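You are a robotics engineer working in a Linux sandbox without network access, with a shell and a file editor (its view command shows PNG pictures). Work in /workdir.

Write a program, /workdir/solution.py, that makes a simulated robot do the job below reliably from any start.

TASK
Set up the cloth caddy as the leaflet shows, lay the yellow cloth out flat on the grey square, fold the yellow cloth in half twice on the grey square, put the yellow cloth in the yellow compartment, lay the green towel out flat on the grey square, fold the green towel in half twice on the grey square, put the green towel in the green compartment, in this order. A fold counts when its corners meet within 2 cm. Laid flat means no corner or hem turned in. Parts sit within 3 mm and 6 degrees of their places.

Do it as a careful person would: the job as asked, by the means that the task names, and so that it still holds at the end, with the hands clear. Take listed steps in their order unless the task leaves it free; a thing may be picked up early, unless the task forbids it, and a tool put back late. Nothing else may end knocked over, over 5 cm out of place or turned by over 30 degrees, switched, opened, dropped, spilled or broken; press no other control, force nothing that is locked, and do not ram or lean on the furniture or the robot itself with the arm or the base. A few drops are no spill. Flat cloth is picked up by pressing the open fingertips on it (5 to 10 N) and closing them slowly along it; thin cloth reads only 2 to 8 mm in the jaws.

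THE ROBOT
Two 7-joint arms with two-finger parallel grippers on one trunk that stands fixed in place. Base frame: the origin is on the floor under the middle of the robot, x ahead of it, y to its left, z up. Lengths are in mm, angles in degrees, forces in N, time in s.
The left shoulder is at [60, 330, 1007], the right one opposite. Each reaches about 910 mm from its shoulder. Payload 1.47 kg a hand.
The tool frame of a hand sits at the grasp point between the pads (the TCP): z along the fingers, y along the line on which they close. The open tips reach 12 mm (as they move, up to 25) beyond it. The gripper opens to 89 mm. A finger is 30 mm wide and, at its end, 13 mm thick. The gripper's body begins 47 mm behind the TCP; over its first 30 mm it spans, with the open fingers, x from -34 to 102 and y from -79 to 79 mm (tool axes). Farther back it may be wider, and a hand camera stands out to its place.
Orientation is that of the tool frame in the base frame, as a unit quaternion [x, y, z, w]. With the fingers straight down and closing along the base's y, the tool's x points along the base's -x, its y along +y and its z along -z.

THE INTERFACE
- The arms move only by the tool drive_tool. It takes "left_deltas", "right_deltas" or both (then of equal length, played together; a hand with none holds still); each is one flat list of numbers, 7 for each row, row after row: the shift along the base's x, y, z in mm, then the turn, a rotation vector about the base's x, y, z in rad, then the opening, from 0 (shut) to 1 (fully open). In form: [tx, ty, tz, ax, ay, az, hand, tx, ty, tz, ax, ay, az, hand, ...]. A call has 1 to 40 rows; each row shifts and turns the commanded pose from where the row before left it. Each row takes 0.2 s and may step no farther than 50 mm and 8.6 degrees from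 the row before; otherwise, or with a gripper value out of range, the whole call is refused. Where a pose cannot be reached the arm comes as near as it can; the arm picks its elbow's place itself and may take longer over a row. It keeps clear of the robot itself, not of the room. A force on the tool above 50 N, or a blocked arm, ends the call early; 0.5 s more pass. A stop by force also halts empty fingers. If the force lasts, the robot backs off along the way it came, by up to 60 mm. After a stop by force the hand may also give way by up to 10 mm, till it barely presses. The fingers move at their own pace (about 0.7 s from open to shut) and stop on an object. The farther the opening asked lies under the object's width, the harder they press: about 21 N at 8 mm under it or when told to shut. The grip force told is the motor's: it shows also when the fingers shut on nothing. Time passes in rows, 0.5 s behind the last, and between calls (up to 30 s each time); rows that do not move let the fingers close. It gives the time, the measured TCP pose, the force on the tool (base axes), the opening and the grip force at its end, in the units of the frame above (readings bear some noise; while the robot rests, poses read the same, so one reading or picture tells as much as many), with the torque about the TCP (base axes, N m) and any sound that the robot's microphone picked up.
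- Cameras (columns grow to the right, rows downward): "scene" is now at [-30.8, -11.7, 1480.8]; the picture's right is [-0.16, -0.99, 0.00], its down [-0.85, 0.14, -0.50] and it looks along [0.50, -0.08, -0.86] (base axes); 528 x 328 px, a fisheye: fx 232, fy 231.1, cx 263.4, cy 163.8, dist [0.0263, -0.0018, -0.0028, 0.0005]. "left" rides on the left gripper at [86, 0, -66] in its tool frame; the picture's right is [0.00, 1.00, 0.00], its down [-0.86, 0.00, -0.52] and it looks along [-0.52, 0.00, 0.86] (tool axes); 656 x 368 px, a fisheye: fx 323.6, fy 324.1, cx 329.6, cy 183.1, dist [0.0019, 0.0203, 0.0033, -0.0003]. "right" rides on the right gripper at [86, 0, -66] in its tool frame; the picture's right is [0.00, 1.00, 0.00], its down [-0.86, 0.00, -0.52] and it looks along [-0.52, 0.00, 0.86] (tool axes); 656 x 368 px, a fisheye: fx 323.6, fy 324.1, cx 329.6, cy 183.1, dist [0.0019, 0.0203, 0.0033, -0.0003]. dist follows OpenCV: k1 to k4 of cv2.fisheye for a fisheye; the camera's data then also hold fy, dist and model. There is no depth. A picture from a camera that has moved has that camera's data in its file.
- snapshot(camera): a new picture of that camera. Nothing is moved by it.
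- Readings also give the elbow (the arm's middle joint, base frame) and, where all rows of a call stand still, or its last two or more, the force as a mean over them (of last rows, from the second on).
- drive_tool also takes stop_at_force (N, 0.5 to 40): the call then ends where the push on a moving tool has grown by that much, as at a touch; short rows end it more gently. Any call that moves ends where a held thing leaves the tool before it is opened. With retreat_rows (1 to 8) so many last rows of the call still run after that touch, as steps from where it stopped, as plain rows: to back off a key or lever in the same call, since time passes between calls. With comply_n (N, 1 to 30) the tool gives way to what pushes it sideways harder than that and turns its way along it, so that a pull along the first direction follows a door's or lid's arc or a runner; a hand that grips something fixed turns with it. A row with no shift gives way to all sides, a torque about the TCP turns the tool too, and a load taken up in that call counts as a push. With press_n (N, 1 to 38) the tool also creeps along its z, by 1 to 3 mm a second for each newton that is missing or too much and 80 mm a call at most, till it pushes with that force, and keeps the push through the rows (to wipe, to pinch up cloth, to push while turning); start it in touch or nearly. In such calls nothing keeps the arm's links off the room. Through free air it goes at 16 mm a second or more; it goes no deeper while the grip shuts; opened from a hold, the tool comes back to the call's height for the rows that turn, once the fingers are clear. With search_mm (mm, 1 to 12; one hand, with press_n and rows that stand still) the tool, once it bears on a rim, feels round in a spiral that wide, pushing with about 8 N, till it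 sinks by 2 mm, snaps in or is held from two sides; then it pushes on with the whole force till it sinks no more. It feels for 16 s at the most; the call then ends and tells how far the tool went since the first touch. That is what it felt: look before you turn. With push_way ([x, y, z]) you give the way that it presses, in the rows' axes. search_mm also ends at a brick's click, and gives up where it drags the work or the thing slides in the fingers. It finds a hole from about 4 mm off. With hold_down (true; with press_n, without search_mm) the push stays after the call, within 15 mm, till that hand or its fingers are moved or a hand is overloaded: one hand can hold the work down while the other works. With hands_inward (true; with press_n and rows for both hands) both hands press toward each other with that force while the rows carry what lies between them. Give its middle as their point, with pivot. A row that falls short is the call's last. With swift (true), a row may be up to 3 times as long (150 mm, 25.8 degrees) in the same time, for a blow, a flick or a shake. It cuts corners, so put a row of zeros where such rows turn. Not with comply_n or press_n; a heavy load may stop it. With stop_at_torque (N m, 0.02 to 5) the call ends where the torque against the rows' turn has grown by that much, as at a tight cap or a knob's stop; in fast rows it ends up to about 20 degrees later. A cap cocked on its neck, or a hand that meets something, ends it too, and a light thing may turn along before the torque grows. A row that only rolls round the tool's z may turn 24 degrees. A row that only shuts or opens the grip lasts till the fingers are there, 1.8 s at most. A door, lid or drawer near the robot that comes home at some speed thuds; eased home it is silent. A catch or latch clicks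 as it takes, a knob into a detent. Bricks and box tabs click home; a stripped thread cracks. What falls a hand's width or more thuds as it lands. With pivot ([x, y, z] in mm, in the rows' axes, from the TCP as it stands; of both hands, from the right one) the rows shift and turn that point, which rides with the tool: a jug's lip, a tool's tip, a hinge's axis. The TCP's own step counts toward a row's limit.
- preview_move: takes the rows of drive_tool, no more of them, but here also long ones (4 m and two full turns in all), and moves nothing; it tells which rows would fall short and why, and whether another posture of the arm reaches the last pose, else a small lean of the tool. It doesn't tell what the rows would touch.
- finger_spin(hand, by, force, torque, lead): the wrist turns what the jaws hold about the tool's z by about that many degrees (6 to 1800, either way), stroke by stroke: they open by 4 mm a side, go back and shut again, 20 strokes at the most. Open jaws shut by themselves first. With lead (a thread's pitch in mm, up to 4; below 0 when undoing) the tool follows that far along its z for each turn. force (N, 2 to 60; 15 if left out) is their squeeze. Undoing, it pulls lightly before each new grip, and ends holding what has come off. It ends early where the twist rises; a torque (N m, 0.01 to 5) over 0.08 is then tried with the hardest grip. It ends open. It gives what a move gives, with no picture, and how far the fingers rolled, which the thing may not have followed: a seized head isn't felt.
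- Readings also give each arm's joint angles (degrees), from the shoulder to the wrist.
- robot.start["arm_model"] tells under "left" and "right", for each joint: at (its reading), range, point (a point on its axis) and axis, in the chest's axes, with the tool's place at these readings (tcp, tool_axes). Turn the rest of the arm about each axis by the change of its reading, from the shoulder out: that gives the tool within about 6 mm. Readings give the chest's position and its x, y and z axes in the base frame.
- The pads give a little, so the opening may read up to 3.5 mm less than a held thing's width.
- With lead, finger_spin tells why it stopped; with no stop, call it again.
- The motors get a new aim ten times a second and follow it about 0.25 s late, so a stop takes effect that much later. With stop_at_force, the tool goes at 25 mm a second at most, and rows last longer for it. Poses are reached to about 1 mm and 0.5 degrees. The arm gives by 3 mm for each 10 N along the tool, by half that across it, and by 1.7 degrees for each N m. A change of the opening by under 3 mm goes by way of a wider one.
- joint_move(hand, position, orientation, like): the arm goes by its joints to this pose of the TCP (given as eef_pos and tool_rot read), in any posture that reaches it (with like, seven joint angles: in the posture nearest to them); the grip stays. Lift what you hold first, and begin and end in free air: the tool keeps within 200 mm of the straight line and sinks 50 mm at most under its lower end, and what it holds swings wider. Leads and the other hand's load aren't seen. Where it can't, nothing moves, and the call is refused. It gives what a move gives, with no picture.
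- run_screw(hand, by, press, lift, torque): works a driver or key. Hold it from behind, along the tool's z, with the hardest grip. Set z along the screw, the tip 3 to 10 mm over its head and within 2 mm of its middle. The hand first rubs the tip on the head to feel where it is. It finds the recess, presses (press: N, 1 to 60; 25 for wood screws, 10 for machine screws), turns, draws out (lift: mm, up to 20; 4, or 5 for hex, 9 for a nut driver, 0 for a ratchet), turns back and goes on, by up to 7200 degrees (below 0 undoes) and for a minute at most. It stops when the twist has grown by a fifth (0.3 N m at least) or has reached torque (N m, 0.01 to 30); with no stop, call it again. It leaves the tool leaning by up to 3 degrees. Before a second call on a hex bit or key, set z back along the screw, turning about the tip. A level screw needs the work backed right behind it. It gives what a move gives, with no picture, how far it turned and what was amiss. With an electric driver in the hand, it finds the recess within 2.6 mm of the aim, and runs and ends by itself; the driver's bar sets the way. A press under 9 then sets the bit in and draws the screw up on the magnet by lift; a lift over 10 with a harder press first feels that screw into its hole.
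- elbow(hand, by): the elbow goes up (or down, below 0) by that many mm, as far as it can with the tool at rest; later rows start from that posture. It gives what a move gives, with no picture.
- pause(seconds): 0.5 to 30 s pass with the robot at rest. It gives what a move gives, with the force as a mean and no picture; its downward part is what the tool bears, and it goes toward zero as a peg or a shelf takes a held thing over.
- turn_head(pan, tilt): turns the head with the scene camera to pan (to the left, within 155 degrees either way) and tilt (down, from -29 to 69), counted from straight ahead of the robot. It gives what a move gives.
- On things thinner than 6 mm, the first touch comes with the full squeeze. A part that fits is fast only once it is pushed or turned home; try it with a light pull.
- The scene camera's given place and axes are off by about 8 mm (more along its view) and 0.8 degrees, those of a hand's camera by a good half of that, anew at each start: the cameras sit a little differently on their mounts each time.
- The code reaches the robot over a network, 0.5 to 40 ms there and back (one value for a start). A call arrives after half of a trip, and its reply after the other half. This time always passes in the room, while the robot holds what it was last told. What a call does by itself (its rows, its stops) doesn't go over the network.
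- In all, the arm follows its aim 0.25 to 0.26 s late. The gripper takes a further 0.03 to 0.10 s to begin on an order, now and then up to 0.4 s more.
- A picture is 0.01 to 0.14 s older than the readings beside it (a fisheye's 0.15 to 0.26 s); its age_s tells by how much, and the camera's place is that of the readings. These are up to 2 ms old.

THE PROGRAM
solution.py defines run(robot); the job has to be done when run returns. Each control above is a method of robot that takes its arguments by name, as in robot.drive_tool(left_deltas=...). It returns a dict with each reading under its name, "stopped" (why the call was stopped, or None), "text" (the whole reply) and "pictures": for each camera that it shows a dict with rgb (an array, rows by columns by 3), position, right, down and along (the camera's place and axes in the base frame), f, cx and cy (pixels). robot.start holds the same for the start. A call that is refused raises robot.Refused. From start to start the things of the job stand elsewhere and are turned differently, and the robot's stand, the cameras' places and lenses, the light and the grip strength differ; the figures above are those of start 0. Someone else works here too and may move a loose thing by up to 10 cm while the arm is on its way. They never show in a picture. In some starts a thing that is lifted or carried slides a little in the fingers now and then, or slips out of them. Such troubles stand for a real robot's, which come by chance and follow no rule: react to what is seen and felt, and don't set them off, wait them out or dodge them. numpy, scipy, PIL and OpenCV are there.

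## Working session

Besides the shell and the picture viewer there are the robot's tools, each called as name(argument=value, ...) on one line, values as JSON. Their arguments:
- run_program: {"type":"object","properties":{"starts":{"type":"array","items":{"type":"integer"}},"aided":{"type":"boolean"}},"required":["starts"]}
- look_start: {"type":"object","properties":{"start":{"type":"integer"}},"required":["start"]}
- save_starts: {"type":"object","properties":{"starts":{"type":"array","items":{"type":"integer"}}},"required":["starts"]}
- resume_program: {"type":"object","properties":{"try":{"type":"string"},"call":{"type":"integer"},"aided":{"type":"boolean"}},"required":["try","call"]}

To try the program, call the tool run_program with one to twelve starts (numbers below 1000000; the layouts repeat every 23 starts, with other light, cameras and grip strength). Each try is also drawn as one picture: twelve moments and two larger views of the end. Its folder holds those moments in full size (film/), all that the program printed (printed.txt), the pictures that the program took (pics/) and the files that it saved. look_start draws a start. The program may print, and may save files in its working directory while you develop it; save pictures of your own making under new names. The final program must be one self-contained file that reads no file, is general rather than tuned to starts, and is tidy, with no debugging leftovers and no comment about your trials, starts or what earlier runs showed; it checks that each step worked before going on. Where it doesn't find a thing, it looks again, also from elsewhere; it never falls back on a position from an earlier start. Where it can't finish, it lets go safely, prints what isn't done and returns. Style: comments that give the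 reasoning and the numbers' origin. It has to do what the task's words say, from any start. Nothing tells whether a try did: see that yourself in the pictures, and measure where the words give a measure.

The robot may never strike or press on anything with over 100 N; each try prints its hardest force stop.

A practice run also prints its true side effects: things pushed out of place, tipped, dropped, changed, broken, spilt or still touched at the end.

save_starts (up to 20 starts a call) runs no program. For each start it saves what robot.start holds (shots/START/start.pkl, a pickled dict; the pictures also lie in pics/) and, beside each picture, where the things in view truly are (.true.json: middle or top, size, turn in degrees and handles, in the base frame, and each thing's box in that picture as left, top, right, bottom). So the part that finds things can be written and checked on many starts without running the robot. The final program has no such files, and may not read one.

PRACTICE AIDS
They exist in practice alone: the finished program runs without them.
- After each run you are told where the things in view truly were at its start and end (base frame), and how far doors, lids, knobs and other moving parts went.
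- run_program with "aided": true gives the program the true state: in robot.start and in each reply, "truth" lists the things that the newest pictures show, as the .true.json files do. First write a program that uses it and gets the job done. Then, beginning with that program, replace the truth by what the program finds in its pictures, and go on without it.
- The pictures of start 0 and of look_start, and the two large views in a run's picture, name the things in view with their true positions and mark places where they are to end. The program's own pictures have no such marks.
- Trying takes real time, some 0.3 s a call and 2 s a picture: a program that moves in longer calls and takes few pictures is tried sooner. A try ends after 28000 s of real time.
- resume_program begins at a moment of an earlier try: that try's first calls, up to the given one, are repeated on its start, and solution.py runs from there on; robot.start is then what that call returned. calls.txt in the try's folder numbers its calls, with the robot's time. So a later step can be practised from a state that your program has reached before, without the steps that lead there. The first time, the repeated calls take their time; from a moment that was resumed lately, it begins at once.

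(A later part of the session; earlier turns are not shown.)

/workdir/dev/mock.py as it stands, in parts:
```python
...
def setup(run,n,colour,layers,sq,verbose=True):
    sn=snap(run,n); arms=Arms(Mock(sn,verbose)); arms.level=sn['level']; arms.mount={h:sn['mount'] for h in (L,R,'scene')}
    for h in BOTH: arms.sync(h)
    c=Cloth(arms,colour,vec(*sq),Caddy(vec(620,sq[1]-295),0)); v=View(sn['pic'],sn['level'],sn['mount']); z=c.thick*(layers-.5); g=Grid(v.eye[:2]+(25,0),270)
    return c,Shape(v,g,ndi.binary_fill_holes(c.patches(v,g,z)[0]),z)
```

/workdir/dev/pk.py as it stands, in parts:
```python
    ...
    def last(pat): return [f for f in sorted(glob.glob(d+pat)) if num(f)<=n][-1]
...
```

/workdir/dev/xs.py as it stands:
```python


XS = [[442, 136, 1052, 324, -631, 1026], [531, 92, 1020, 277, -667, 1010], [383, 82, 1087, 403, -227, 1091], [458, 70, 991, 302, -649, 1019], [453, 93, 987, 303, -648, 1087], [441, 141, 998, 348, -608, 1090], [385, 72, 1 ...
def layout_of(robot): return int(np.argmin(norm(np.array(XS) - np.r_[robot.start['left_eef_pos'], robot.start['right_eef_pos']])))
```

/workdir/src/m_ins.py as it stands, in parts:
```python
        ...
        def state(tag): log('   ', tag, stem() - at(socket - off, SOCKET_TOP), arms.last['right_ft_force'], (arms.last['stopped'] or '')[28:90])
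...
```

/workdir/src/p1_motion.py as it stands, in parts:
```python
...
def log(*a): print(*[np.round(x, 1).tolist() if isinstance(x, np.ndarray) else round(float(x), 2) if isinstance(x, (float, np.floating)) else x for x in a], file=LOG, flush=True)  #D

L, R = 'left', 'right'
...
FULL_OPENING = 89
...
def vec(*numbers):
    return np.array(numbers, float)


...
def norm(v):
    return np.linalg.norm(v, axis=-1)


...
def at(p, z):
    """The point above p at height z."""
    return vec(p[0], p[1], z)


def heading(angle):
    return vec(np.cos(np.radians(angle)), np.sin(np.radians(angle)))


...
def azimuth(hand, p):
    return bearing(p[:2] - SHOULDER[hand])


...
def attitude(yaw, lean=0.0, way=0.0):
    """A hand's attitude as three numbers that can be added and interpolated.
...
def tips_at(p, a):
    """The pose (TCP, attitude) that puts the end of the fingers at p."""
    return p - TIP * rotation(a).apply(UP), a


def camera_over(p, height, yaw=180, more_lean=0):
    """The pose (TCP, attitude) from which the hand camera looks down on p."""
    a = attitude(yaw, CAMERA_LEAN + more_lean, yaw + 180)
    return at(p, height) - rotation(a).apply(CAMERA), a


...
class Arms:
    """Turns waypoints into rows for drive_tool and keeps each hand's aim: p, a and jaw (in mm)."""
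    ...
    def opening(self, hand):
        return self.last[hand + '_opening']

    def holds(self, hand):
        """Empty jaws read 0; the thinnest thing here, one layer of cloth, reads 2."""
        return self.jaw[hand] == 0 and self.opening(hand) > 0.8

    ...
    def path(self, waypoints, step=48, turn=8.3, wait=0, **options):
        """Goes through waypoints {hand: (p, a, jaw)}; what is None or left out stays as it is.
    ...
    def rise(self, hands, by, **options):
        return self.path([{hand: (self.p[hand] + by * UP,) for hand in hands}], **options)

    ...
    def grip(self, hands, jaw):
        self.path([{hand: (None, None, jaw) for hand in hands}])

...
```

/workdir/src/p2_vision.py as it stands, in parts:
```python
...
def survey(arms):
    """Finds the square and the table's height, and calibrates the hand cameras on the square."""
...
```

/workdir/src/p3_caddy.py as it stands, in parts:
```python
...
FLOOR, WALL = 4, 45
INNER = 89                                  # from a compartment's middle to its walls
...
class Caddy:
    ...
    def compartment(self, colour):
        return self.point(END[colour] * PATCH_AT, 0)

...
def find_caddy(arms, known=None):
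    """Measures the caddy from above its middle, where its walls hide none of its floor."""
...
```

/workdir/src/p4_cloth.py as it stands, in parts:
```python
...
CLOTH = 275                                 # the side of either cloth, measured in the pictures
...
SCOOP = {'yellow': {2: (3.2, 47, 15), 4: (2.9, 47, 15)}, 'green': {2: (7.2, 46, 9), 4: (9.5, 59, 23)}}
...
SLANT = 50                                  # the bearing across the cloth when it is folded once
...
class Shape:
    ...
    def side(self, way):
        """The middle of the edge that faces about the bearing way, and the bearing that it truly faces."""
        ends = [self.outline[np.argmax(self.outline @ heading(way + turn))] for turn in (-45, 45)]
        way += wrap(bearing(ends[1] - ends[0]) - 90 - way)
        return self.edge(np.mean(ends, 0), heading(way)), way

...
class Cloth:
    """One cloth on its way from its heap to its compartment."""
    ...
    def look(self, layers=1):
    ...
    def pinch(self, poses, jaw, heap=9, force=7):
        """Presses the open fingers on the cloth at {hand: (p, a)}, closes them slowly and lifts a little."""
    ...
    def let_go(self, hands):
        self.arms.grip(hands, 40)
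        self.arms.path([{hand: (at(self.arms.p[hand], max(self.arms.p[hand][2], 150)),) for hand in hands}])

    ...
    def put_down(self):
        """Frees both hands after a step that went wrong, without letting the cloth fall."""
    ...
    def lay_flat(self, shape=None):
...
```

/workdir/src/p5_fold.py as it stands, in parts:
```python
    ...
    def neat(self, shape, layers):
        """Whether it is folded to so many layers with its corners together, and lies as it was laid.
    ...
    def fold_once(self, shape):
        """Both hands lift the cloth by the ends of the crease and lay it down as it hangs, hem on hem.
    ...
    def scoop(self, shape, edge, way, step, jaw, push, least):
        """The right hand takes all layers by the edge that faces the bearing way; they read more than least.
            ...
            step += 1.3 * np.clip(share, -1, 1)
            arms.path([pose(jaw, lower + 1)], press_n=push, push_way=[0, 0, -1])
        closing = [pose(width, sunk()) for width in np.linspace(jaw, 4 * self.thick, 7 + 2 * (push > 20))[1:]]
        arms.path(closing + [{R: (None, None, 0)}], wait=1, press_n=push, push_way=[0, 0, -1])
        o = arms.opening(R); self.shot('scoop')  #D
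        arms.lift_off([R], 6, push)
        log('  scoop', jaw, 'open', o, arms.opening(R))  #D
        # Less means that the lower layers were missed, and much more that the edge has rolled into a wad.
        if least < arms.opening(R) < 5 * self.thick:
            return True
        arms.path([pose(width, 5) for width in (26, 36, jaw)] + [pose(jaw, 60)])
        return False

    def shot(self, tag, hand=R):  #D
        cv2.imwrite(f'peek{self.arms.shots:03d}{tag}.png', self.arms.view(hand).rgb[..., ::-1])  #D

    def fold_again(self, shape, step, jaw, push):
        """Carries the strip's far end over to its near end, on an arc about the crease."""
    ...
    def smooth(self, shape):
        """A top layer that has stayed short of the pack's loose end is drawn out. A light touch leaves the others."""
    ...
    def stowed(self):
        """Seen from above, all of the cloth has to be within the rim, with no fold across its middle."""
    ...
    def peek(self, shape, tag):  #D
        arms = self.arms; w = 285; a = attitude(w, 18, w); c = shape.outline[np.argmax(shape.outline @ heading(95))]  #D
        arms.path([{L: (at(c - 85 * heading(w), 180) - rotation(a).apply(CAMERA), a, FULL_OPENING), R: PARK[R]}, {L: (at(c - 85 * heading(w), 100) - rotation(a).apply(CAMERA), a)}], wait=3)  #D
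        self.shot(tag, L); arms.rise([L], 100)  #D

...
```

View /workdir/dev/m.png

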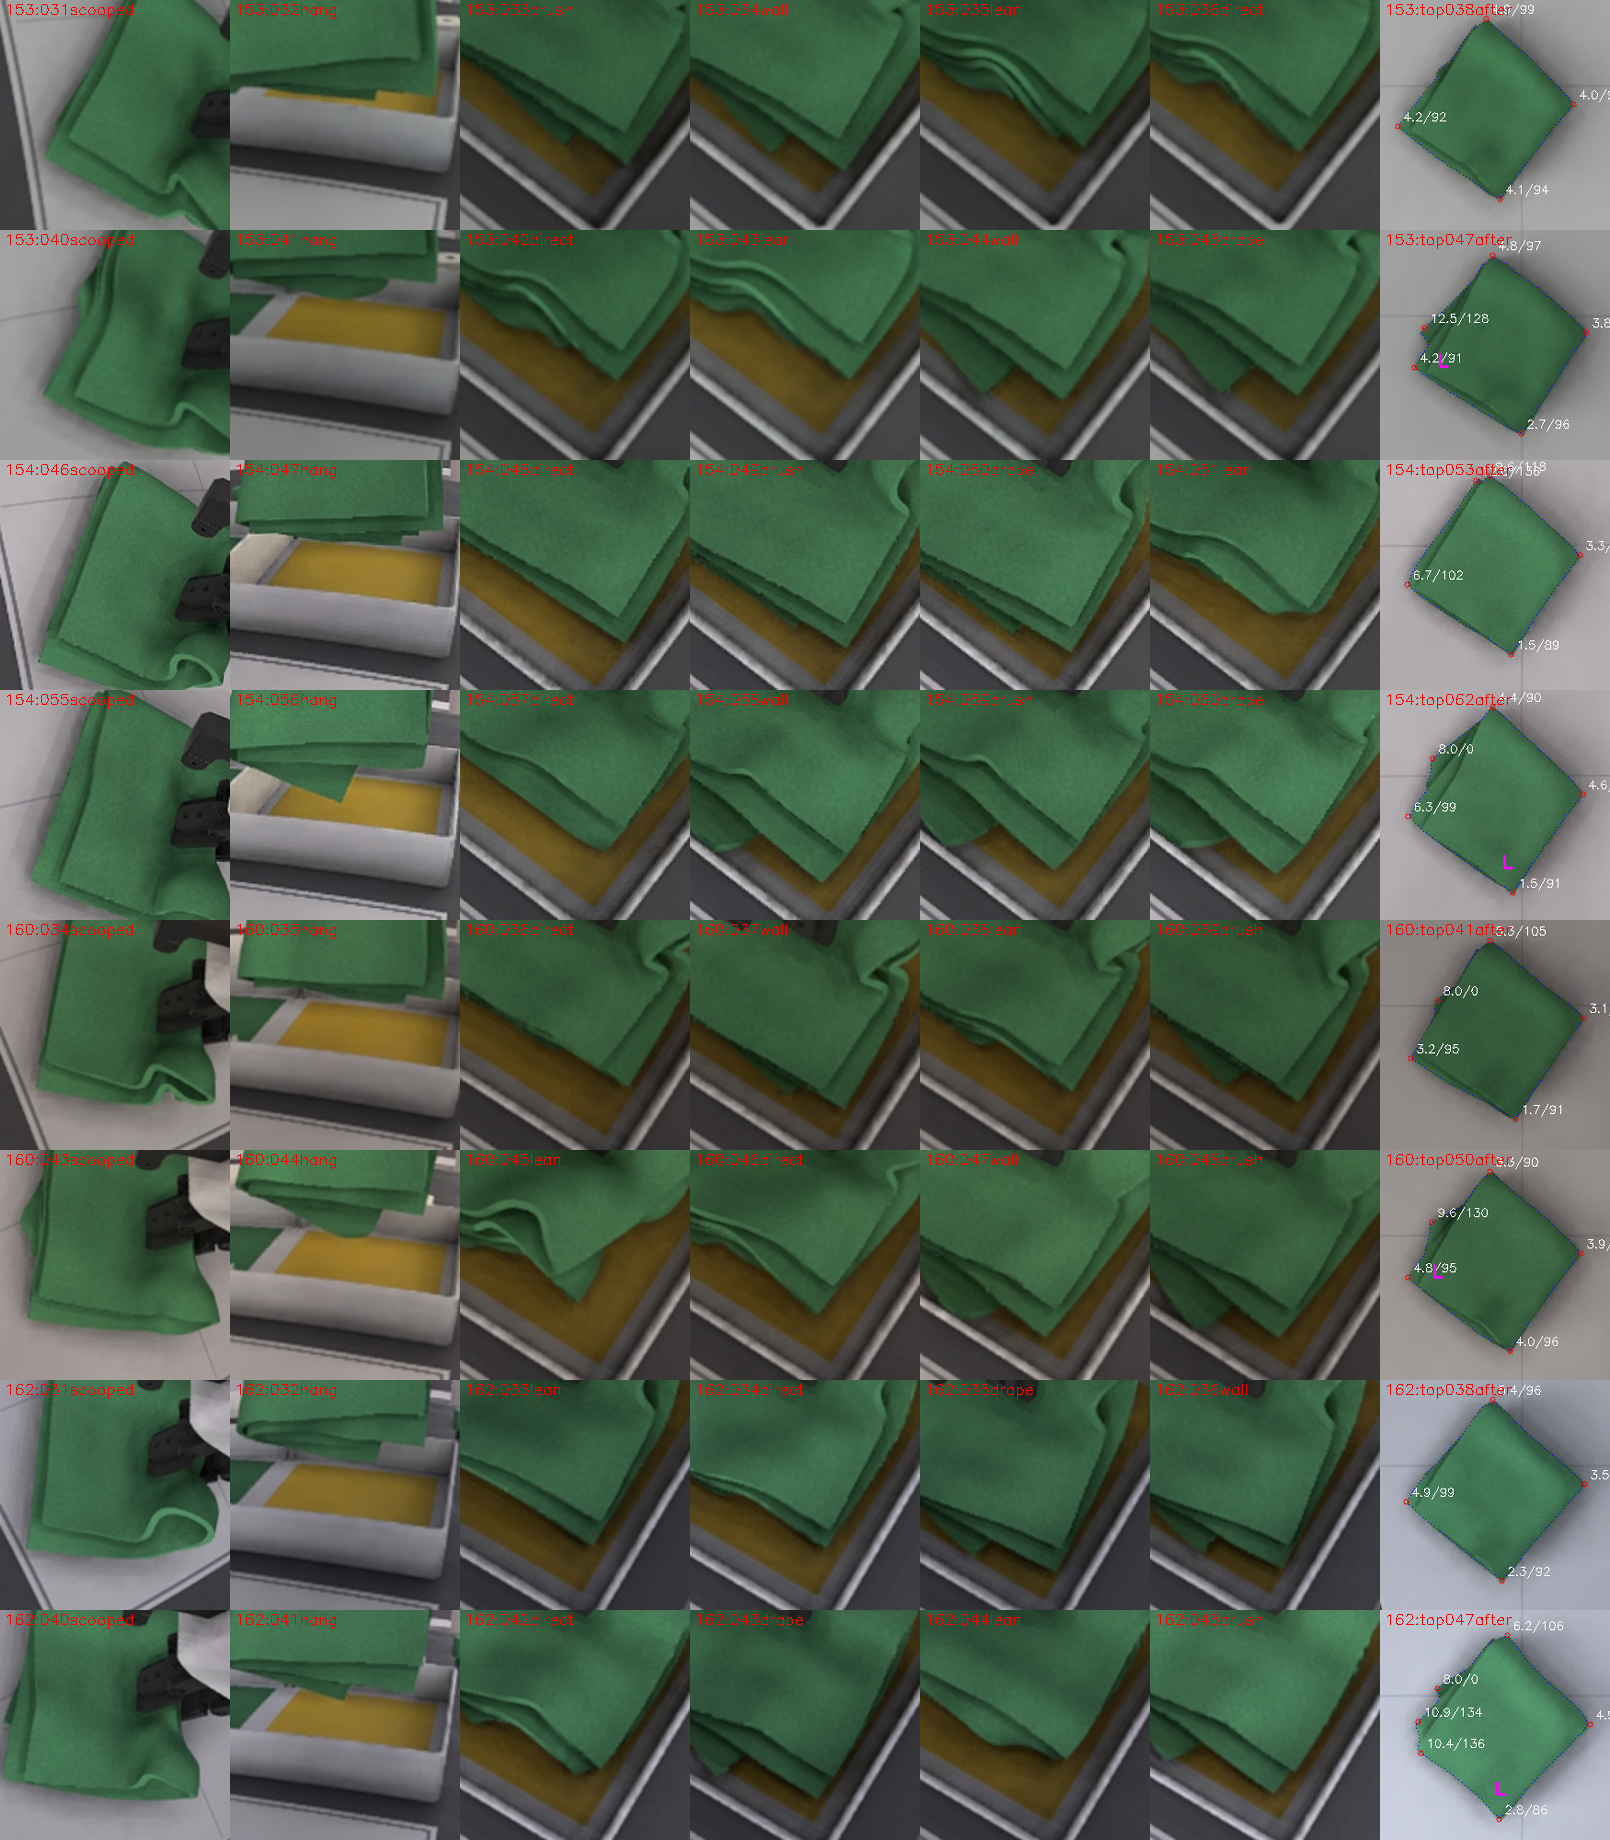

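```bash
cd /workdir; cat > dev/land2.py <<'E'
import cv2,glob,numpy as np,sys,re
tiles=[]
for d in sorted(glob.glob('/workdir/runs/036_start*/')):
    k=d[-4:-1]; L=open(d+'log.txt').read().split('\n')
    num=lambda f:int(re.findall(r'(?:peek|top)(\d+)',f)[0])
    for i,l in enumerate(L):
        if l.startswith('GRIP') and 'after' not in l:
            n=int(l.split()[1][:3]); sc=[x for x in L[i:i+9] if x.startswith('  scoop')]
            if not sc: continue
            o=sc[0].split()[-1]
            fs=[f for f in sorted(glob.glob(d+'peek*L_*.png')) if n<num(f)<n+6]
            if len(fs)<2 or 'scooped' not in fs[0]: continue
            r=cv2.imread([f for f in sorted(glob.glob(d+'peek*scoop.png')) if num(f)>n][0])[:300,178:478]
            a=cv2.imread(fs[0])[0:200,355:555]; b=cv2.imread(fs[1])[0:150,240:420]
            t=np.hstack([cv2.resize(r,(260,260)),cv2.resize(a,(260,260),interpolation=cv2.INTER_CUBIC),cv2.resize(b,(312,260),interpolation=cv2.INTER_CUBIC)])
            t=np.clip(t.astype(float)*1.4,0,255).astype(np.uint8)
            cv2.putText(t,f'{k}:{n} {o}',(4,16),0,0.6,(0,0,255),2); tiles.append(t)
if len(tiles)%2: tiles.append(tiles[0]*0)
cv2.imwrite('/workdir/dev/m.png',np.vstack([np.hstack(tiles[i:i+2]) for i in range(0,len(tiles),2)])); print(len(tiles))
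E
python3 dev/land2.py; grep -h -A7 "TRIAL edge" runs/031*/log.txt | grep -E "TRIAL|scoop" | awk '/TRIAL/{printf "\n%s %s %s %s %s: ",$2,$3,$4,$5,$6} /scoop/{printf "%s ",$NF}' | sort | head -60
```

```text
12

edge 47 28 real 043after: 9.3 
edge 47 28 real 096fold2: 13.5 
edge 47 28 table 039after: 10.4 
edge 47 28 table 080fold2: 14.4 
edge 47 28 table 083fold2: 12.5 
edge 66 24 table 034fold2: 13.8 
edge 66 24 table 076after: 11.8 
edge 66 24 table 085after: 14.3 
```

View /workdir/dev/m.png

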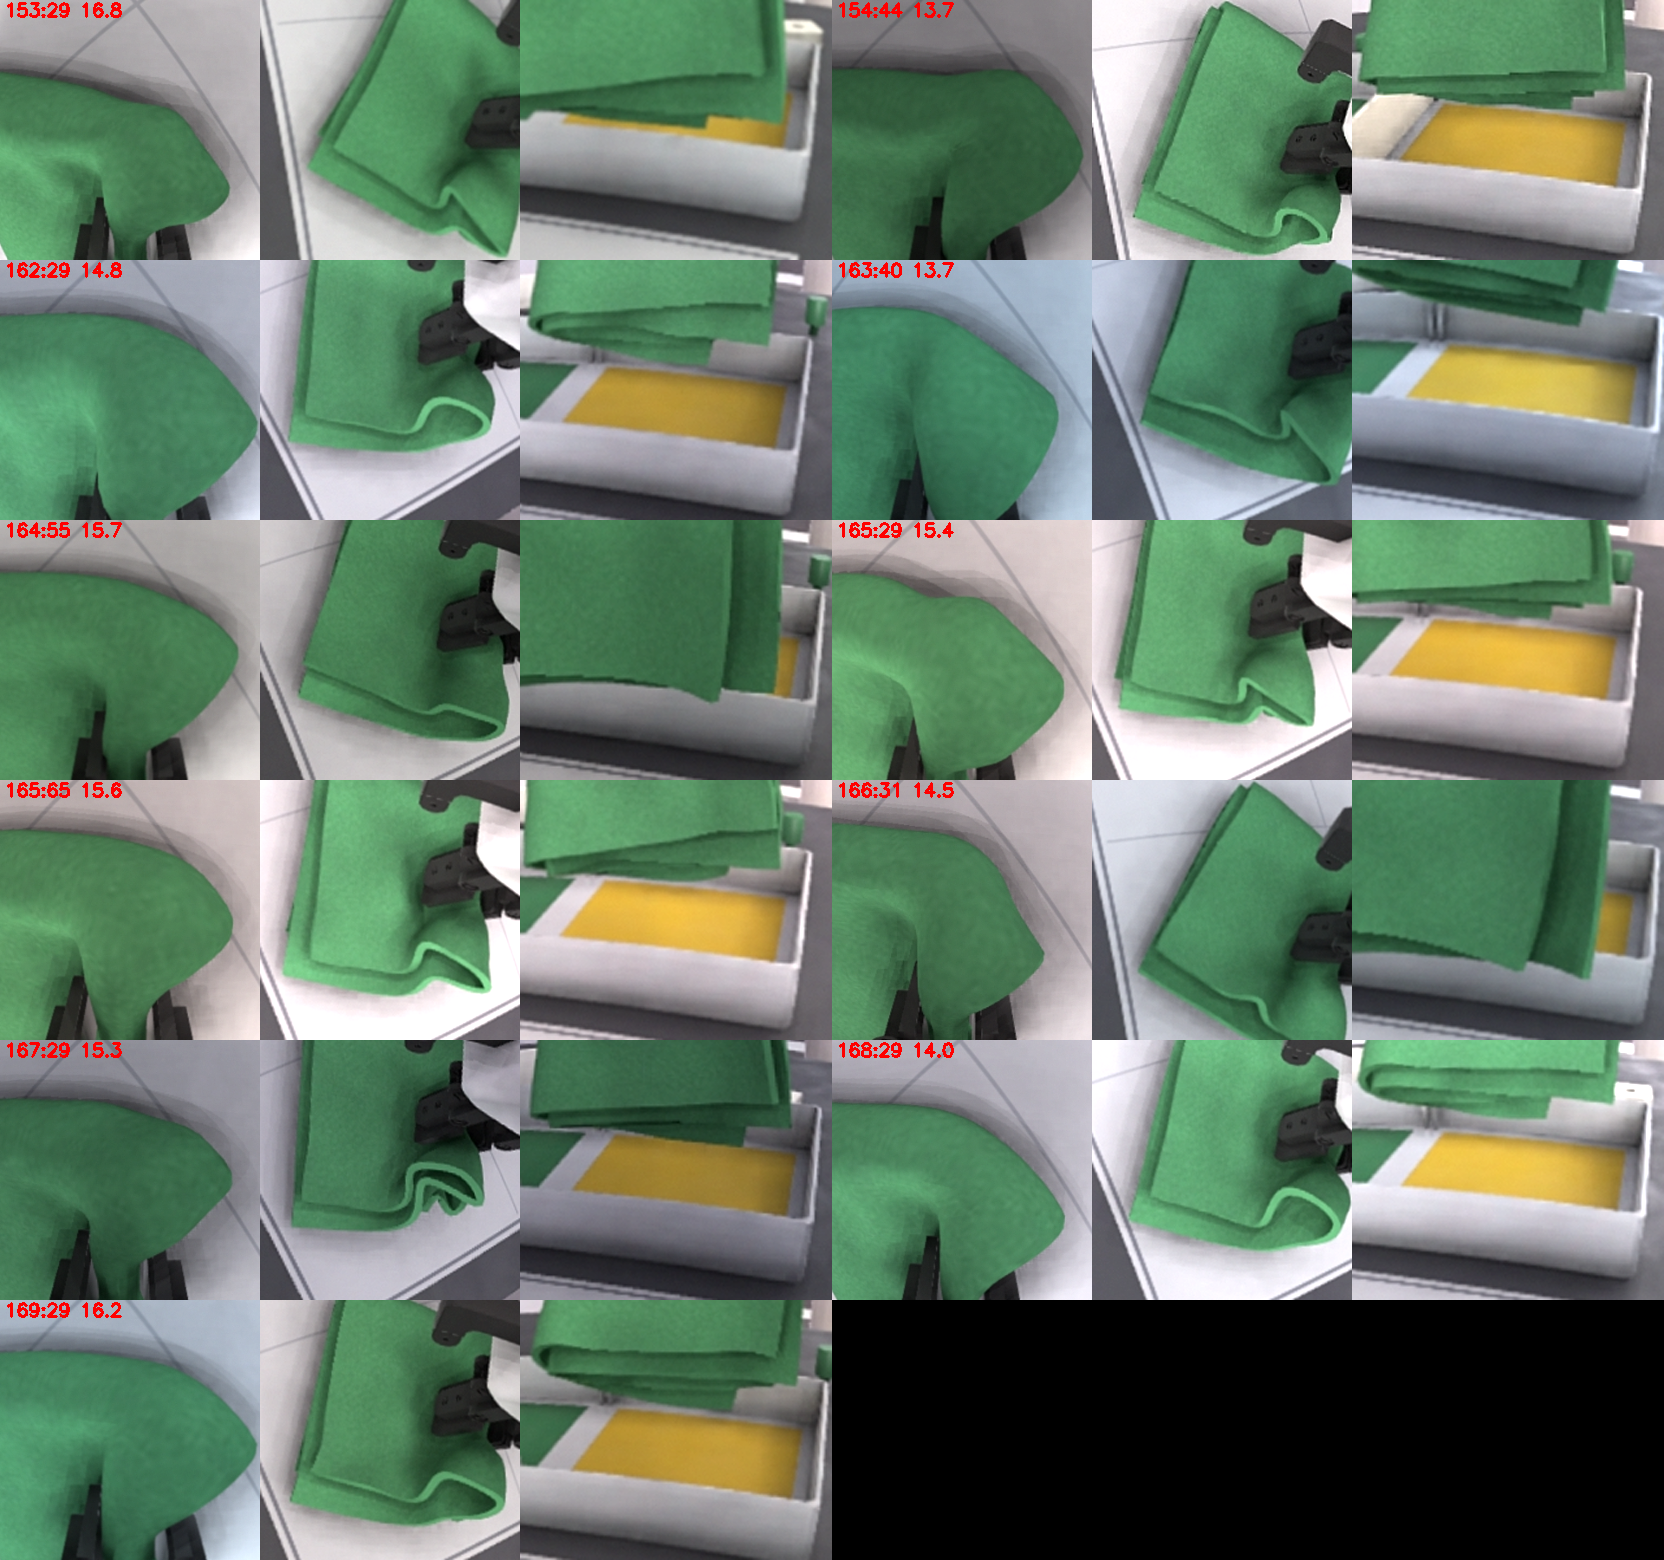

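```bash
cd /workdir/src; cat > m_land2.py <<'E'


import random
def lshot(c, tag):
    c.shot(tag, L)

def left_top(c, centre):
    p = centre + (-85, 80)
    return (*camera_over(p, 250, 180 + azimuth(L, p), 8), FULL_OPENING)

def left_side(c, centre):
    return (at(centre + (-75, 215), 95), attitude(104, 78, -76), FULL_OPENING)

def poser(c, centre, u0):
    way = c.caddy.turn + 90
    def pose(u, by, z, roll=0):
        return {R: tips_at(at(centre + by * heading(way) + (u + u0) * heading(way - 90), z), attitude(way + 90, 12, way) + attitude(0, roll, way - 90))}
    return pose

def landing(c, kind, n, pose):
    half, low, d = CLOTH / 4, FLOOR + 3 * c.thick + 8, n + 24
    if kind == 'wall':
        return pose(0, 150, n + 80), [pose(0, 150, n + 25), pose(0, INNER - 0.35 * n, WALL + 0.6 * n)], [pose(0, INNER - 0.8 * n, WALL + 0.1 * n), pose(0, half - n, low)]
    if kind == 'diag':
        return pose(-90, 140, n + 80), [pose(-90, 140, n + 25), pose(-50, INNER - 0.35 * n, WALL + 0.6 * n)], [pose(-18, INNER - 0.8 * n, WALL + 0.1 * n), pose(8, half - n, low)]
    if kind == 'side':
        return pose(-50, 150, n + 80), [pose(-50, 150, n + 25), pose(-50, INNER - 0.35 * n, WALL + 0.6 * n)], [pose(-50, half - n + 8, WALL + 15), pose(-10, half - n + 3, WALL), pose(12, half - n, low)]
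    if kind == 'dirside':
        return pose(-25, 55, n + 80), [pose(-25, 55, n + 16)], [pose(-22, 40, 0.85 * n + 4), pose(10, half - 0.5 * n - 5, 0.62 * n + 4), pose(14, half - 0.85 * n - 6, 0.3 * n + 4), pose(14, half - n - 6, low)]
    if kind == 'rolldiag':
        return pose(-75, 140, d + 70, 40), [pose(-75, 140, d + 25, 40), pose(-40, INNER - 0.35 * n, WALL + 0.65 * n, 30)], [pose(-12, INNER - 0.8 * n, WALL + 12, 12), pose(8, half - n, low)]
    if kind == 'rolldirect':
        return pose(-55, 52, d + 70, 40), [pose(-55, 52, d + 8, 40)], [pose(-22, half - 0.55 * n, 0.85 * n, 28), pose(-2, half - 0.88 * n - 3, 0.5 * n, 12), pose(8, half - n - 6, low)]

GRIPS = [(59, 23, 0), (46, 26, 0), (76, 23, 0), (59, 23, 24)]

def land_experiment(robot, arms, k, colour):
    rng = random.Random(k)
    square = survey(arms)
    caddy = find_caddy(arms)
    y = Cloth(arms, 'yellow', square, caddy); sh = y.look(); p = sh.centre
    if y.pinch({L: (p, attitude(180))}, 60, 60):
        far = min(square[1] + 560, 520)
        arms.path([{L: (at(p, 230),)}, {L: (vec(490, far - 60, 200),)}, {L: (vec(490, far, 80),)}])
    y.let_go([L])
    c = Cloth(arms, colour, square, caddy); c.cap = CAP = 270; log('VARIANT')
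    shape = None
    while arms.last['time'] < CAP:
        shape = c.lay_flat(shape)
        if not c.fold_once(shape):
            c.put_down(); shape = None; continue
        c.tag = 'fold1'; shape = c.look(2)
        if not c.neat(shape, 2): continue
        if not c.fold_again(shape, *SCOOP[colour][2]):
            log('STEP', colour, 2, False, arms.last['time']); c.put_down(); c.tag = ''; shape = None; continue
        log('STEP', colour, 2, True, arms.last['time'])
        c.tag = 'fold2'; shape = c.look(4)
        if not c.neat(shape, 4) and c.smooth(shape):
            c.tag = 'smooth'; shape = c.look(4)
        c.peek(shape, 'corner')
        return trials(c, shape, rng, *GRIPS[k % 4])

def trials(c, shape, rng, jaw, push, u0):
    arms, square = c.arms, c.square
    step = SCOOP[c.colour][4][0]
    log('GRIP', shape.tag, jaw, push, u0)
    edge, way = shape.side(SLANT - 180)
    edge = shape.edge(edge + u0 * heading(way + 90) - 30 * heading(way), heading(way))
    if not c.scoop(shape, edge, way, step, jaw, push, 1.6 * c.thick):
        c.put_down(); return
    n, a = CLOTH / 2 - 12 - jaw / 2, attitude(way + 270, 12, way + 180)
    g0, d = edge - (jaw - 4) * heading(way), heading(way + 180 + 35)
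    arms.path([{R: tips_at(at(g0 + by * d, z), a + attitude(0, roll, way + 90))} for by, z, roll in ((20, 55, 15), (65, n + 45, 36), (65, n + 100, 40))], step=20)
    centre = c.caddy.compartment('yellow'); pose = poser(c, centre, u0)
    first = ['rolldiag', 'rolldirect']; rng.shuffle(first)
    rest = ['diag', 'side', 'dirside', 'wall']; rng.shuffle(rest)
    kinds = first[:1] + rest + first[1:]
    for i, kind in enumerate(kinds):
        if not arms.holds(R): log('LOST'); break
        hang, over, down = landing(c, kind, n, pose)
        if i in (0, 1):
            arms.path([pose(-20, 55, n + 100, 40 * (i == 0))], step=30)
            arms.path([{L: left_side(c, centre + (0, 70)), **pose(-20, 55, n + (80, 62)[i], 40 * (i == 0))}], wait=3); lshot(c, 'L_hang' + 'roll' * (i == 0))
            arms.path([{L: (at(arms.p[L], 200) + (-40, 140, 0), attitude(140, 30, -50))}])
        arms.path([hang], step=30)
        ok = arms.path(over, step=20) and arms.path(down, step=6, stop_at_force=6)
        arms.path([{L: left_top(c, centre)}], wait=3); lshot(c, 'L_' + kind)
        log('LANDED', kind, i, ok, arms.opening(R), arms.shots, arms.last['time'])
        if i == len(kinds) - 1 or arms.last['time'] > 430:
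            arms.path([{R: (None, None, width)} for width in (26, 38, 46)], wait=2)
            arms.path([{L: (arms.p[L] + (-20, 210, 0),)}])
            arms.rise([R], 90, step=15); c.colour = 'yellow'; c.stowed()
            return
        arms.path([{L: (arms.p[L] + (-20, 230, 0),)}])
        arms.path([pose(0, -10, 60), pose(0, 30, n + 25), pose(0, 40, n + 80)], step=20)


def run(robot):
    arms, k = Arms(robot), layout_of(robot)
    try:
        land_experiment(robot, arms, k, 'green')
    except Failed as trouble:
        log('FAILED', trouble)
    log('END', arms.last['time'])
E
sed 's/< 5 \* self.thick/< 7 * self.thick/' p5_fold.py > /tmp/p5x.py
../dev/mk.sh p1_motion.py p2_vision.py p3_caddy.py p4_cloth.py /tmp/p5x.py ../dev/xs.py m_land2.py
cd ../dev; cat > t40.py <<'E'
from mock import *
import random
c,shape=setup('035_start148',92,'green',4,(605,-55))
shape.tag='x'; c.unmoved=lambda s: True; c.arms.last['time']=0; c.arms.robot.state['time']=0
c.scoop=lambda *a: (c.arms.grip([R],0) or True)
print(trials(c,shape,random.Random(1),59,23,24), c.arms.last['time'])
X=np.array(XS); print([(i,j) for i in range(len(X)) for j in range(i) if norm(X[i]-X[j])<8], len(X))
E
python3 t40.py | cut -c1-170; grep -c SHORT ../runs/036*/log.txt; for k in 153 160 162 163 164 165 166 167 168 169; do echo $k $((k%23)) $(grep -m1 "STEP green 2" ../runs/036_start$k/log.txt); done
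```

```text
right 1 [ 429. -398.  261.] tips [ 429. -398.  237.] [170.  -0.  -0.] 0 {} wrist 376
right 32 [537.  66. 214.] tips [552.  59. 196.] [140.  38. -17.] 0 {} wrist 560
right 13 [ 515. -300.  214.] tips [ 531. -295.  196.] [180.  40.  12.] 0 {} wrist 271
left 15 [452. -65.  95.] tips [457. -88.  90.] [104.  19. -76.] 89 {} wrist 345
right 15 [ 515. -300.  194.] tips [ 531. -295.  176.] [180.  40.  12.] 0 {} wrist 271
left 8 [412.  75. 200.] tips [420.  66. 179.] [140.  19. -23.] 89 {} wrist 296
right 2 [ 480. -303.  208.] tips [ 496. -298.  190.] [180.  40.  12.] 0 {} wrist 237
right 4 [ 480. -303.  146.] tips [ 496. -298.  128.] [180.  40.  12.] 0 {} wrist 237
right 27 [ 559. -388.   49.] tips [ 559. -383.   26.] [180.  -0.  12.] 0 {'stop_at_force': 6} wrist 513
left 10 [ 426. -246.  146.] tips [ 434. -258.  126.] [122.  20. -31.] 89 {} wrist 508
left 5 [406. -16. 146.] tips [414. -28. 126.] [122.  20. -31.] 89 {} wrist 321
right 10 [ 551. -315.  200.] tips [ 551. -310.  176.] [180.  -0.  12.] 0 {} wrist 493
right 2 [ 531. -300.  220.] tips [ 531. -295.  196.] [180.  -0.  12.] 0 {} wrist 472
left 9 [452. -65.  95.] tips [457. -88.  90.] [104.  19. -76.] 89 {} wrist 345
right 9 [ 531. -300.  182.] tips [ 531. -295.  158.] [180.  -0.  12.] 0 {} wrist 472
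left 8 [412.  75. 200.] tips [420.  66. 179.] [140.  19. -23.] 89 {} wrist 296
right 1 [ 526. -300.  200.] tips [ 526. -295.  176.] [180.  -0.  12.] 0 {} wrist 467
right 4 [ 526. -300.  136.] tips [ 526. -295.  112.] [180.  -0.  12.] 0 {} wrist 467
right 25 [ 565. -388.   49.] tips [ 565. -383.   26.] [180.  -0.  12.] 0 {'stop_at_force': 6} wrist 518
left 10 [ 426. -246.  146.] tips [ 434. -258.  126.] [122.  20. -31.] 89 {} wrist 508
left 5 [406. -16. 146.] tips [414. -28. 126.] [122.  20. -31.] 89 {} wrist 321
right 10 [ 551. -315.  200.] tips [ 551. -310.  176.] [180.  -0.  12.] 0 {} wrist 493
right 4 [ 551. -205.  200.] tips [ 551. -200.  176.] [180.  -0.  12.] 0 {} wrist 495
right 8 [ 551. -300.  126.] tips [ 551. -295.  103.] [180.  -0.  12.] 0 {} wrist 492
right 20 [ 551. -382.   49.] tips [ 551. -377.   26.] [180.  -0.  12.] 0 {'stop_at_force': 6} wrist 503
left 8 [ 426. -246.  146.] tips [ 434. -258.  126.] [122.  20. -31.] 89 {} wrist 508
left 5 [406. -16. 146.] tips [414. -28. 126.] [122.  20. -31.] 89 {} wrist 321
right 9 [ 551. -315.  200.] tips [ 551. -310.  176.] [180.  -0.  12.] 0 {} wrist 493
right 5 [ 501. -205.  200.] tips [ 501. -200.  176.] [180.  -0.  12.] 0 {} wrist 445
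right 8 [ 501. -300.  126.] tips [ 501. -295.  103.] [180.  -0.  12.] 0 {} wrist 442
right 28 [ 563. -382.   49.] tips [ 563. -377.   26.] [180.  -0.  12.] 0 {'stop_at_force': 6} wrist 515
left 8 [ 426. -246.  146.] tips [ 434. -258.  126.] [122.  20. -31.] 89 {} wrist 508
left 5 [406. -16. 146.] tips [414. -28. 126.] [122.  20. -31.] 89 {} wrist 321
right 10 [ 551. -315.  200.] tips [ 551. -310.  176.] [180.  -0.  12.] 0 {} wrist 493
right 5 [ 461. -215.  200.] tips [ 461. -210.  176.] [180.  -0.  12.] 0 {} wrist 404
right 8 [ 501. -300.  126.] tips [ 501. -295.  103.] [180.  -0.  12.] 0 {} wrist 442
right 23 [ 559. -382.   49.] tips [ 559. -377.   26.] [180.  -0.  12.] 0 {'stop_at_force': 6} wrist 511
left 8 [ 426. -246.  146.] tips [ 434. -258.  126.] [122.  20. -31.] 89 {} wrist 508
left 5 [406. -16. 146.] tips [414. -28. 126.] [122.  20. -31.] 89 {} wrist 321
right 9 [ 551. -315.  200.] tips [ 551. -310.  176.] [180.  -0.  12.] 0 {} wrist 493
right 5 [ 460. -215.  208.] tips [ 476. -210.  190.] [180.  40.  12.] 0 {} wrist 223
right 8 [ 499. -299.  128.] tips [ 511. -295.  107.] [180.  30.  12.] 0 {} wrist 296
right 23 [ 559. -382.   49.] tips [ 559. -377.   25.] [180.  -0.  12.] 0 {'stop_at_force': 6} wrist 511
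left 8 [ 426. -246.  146.] tips [ 434. -258.  126.] [122.  20. -31.] 89 {} wrist 508
right 5 [ 559. -382.   49.] tips [ 559. -377.   25.] [180.  -0.  12.] 46 {} wrist 511
left 5 [406. -36. 146.] tips [414. -48. 126.] [122.  20. -31.] 89 {} wrist 334
right 6 [ 559. -382.  139.] tips [ 559. -377.  115.] [180.  -0.  12.] 46 {} wrist 511
left 13 [430. 400. 260.] tips [430. 400. 236.] [190.  -0.  -0.] 89 {} wrist 377
right 13 [ 483. -350.  181.] tips [ 495. -350.  159.] [180.  29.  -0.] 89 {} wrist 284
None 121.89999999999993
[] 23
../runs/036_start153/log.txt:2
../runs/036_start154/log.txt:1
../runs/036_start160/log.txt:0
../runs/036_start161/log.txt:13
../runs/036_start162/log.txt:0
../runs/036_start163/log.txt:0
../runs/036_start164/log.txt:4
../runs/036_start165/log.txt:0
../runs/036_start166/log.txt:0
../runs/036_start167/log.txt:0
../runs/036_start168/log.txt:1
../runs/036_start169/log.txt:0
153 15 STEP green 2 True 205.4
160 22 STEP green 2 True 217.7
162 1 STEP green 2 True 214.7
163 2 STEP green 2 True 319.5
164 3 STEP green 2 True 206.3
165 4 STEP green 2 True 213.2
166 5 STEP green 2 True 215.5
167 6 STEP green 2 True 207.9
168 7 STEP green 2 True 213.5
169 8 STEP green 2 True 223.9
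```

```bash
cd /workdir; ls shots | head -30 | tr '\n' ' '; python3 - <<'E'
import pickle,glob,numpy as np
f=sorted(glob.glob('/workdir/shots/*/start.pkl'))[0]; s=pickle.load(open(f,'rb'))
m=s['arm_model']['right']; js=m['joints'] if isinstance(m,dict) and 'joints' in m else m
print(js)
E
grep -h SHORT runs/036_start{153,154,164,168}/log.txt | cut -c1-200; sed -n 2p dev/xs.py | cut -c1-900
```

```text
0 1 10 11 12 13 14 15 16 17 18 19 2 20 21 22 3 4 5 6 7 8 9 {'at': [-56.84, -15.18, 7.22, 122.73, 1.98, 72.33, 129.53], 'range': [[-175.0, 175.0], [-116.0, 118.0], [-175.0, 175.0], [-3.0, 181.0], [-175.0, 175.0], [-95.0, 178.0], [-175.0, 175.0]], 'point': [[60.0, -330.0, 0.0], [60.0, -330.0, 0.0], [18.0, -265.8, 282.8], [51.1, -304.3, 296.4], [275.8, -572.4, 266.3], [275.8, -572.4, 266.3], [324.2, -631.0, 169.3]], 'axis': [[0.0, 0.0, 1.0], [0.8372, 0.5469, 0.0], [-0.1432, 0.2192, 0.9651], [0.7642, 0.6442, -0.0329], [0.6065, -0.735, -0.3034], [0.7713, 0.6365, -0.0001], [0.0, -0.0001, -1.0]], 'slides': [False, False, False, False, False, False, False], 'tcp': [324.2, -631.0, 19.5], 'tool_axes': [[-1.0, 0.0, 0.0], [0.0, 1.0, -0.0001], [0.0, -0.0001, -1.0]]}
   SHORT 156 right [637.5, 161.0, 159.9] [141.8, 7.4, 9.4] [636.6, 152.3, 201.9] 0.74 [40.3, 67.7, -7.8, 18.9, 10.4, 82.2, 75.1]
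   SHORT 208 right [636.3, 162.0, 159.9] [142.6, 7.3, 9.5] [634.9, 156.1, 196.8] 0.39 [40.8, 67.5, -8.6, 20.1, 11.1, 81.3, 74.7]
   SHORT 325 right [631.8, 163.2, 159.9] [144.9, 6.9, 9.8] [633.5, 157.0, 199.2] 0.36 [41.3, 66.3, -10.3, 22.0, 13.2, 80.7, 71.9]
   SHORT 278 left [418.2, -229.6, 150.6] [122.6, 15.6, -24.4] [415.9, -84.9, 172.9] 8.26 [175.5, -58.8, -89.4, 107.2, 96.0, -62.6, -120.7]
   SHORT 285 left [418.2, -229.6, 150.6] [122.6, 15.6, -24.4] [410.3, -87.2, 161.0] 3.59 [175.4, -61.9, -88.4, 108.6, 93.6, -63.5, -124.1]
   SHORT 292 left [418.2, -229.6, 150.6] [122.6, 15.6, -24.4] [407.3, -87.1, 154.1] 1.52 [175.6, -60.5, -90.1, 109.2, 94.5, -61.5, -125.5]
   SHORT 299 left [418.2, -229.6, 150.6] [122.6, 15.6, -24.4] [408.6, -87.5, 152.9] 0.77 [175.5, -60.2, -90.6, 108.8, 95.3, -60.6, -127.1]
   SHORT 258 left [398.1, -17.9, 150.6] [122.7, 15.7, -24.4] [395.0, -11.1, 140.5] 0.45 [-71.6, 6.3, 116.6, 148.7, 9.7, 5.7, -23.5]
```

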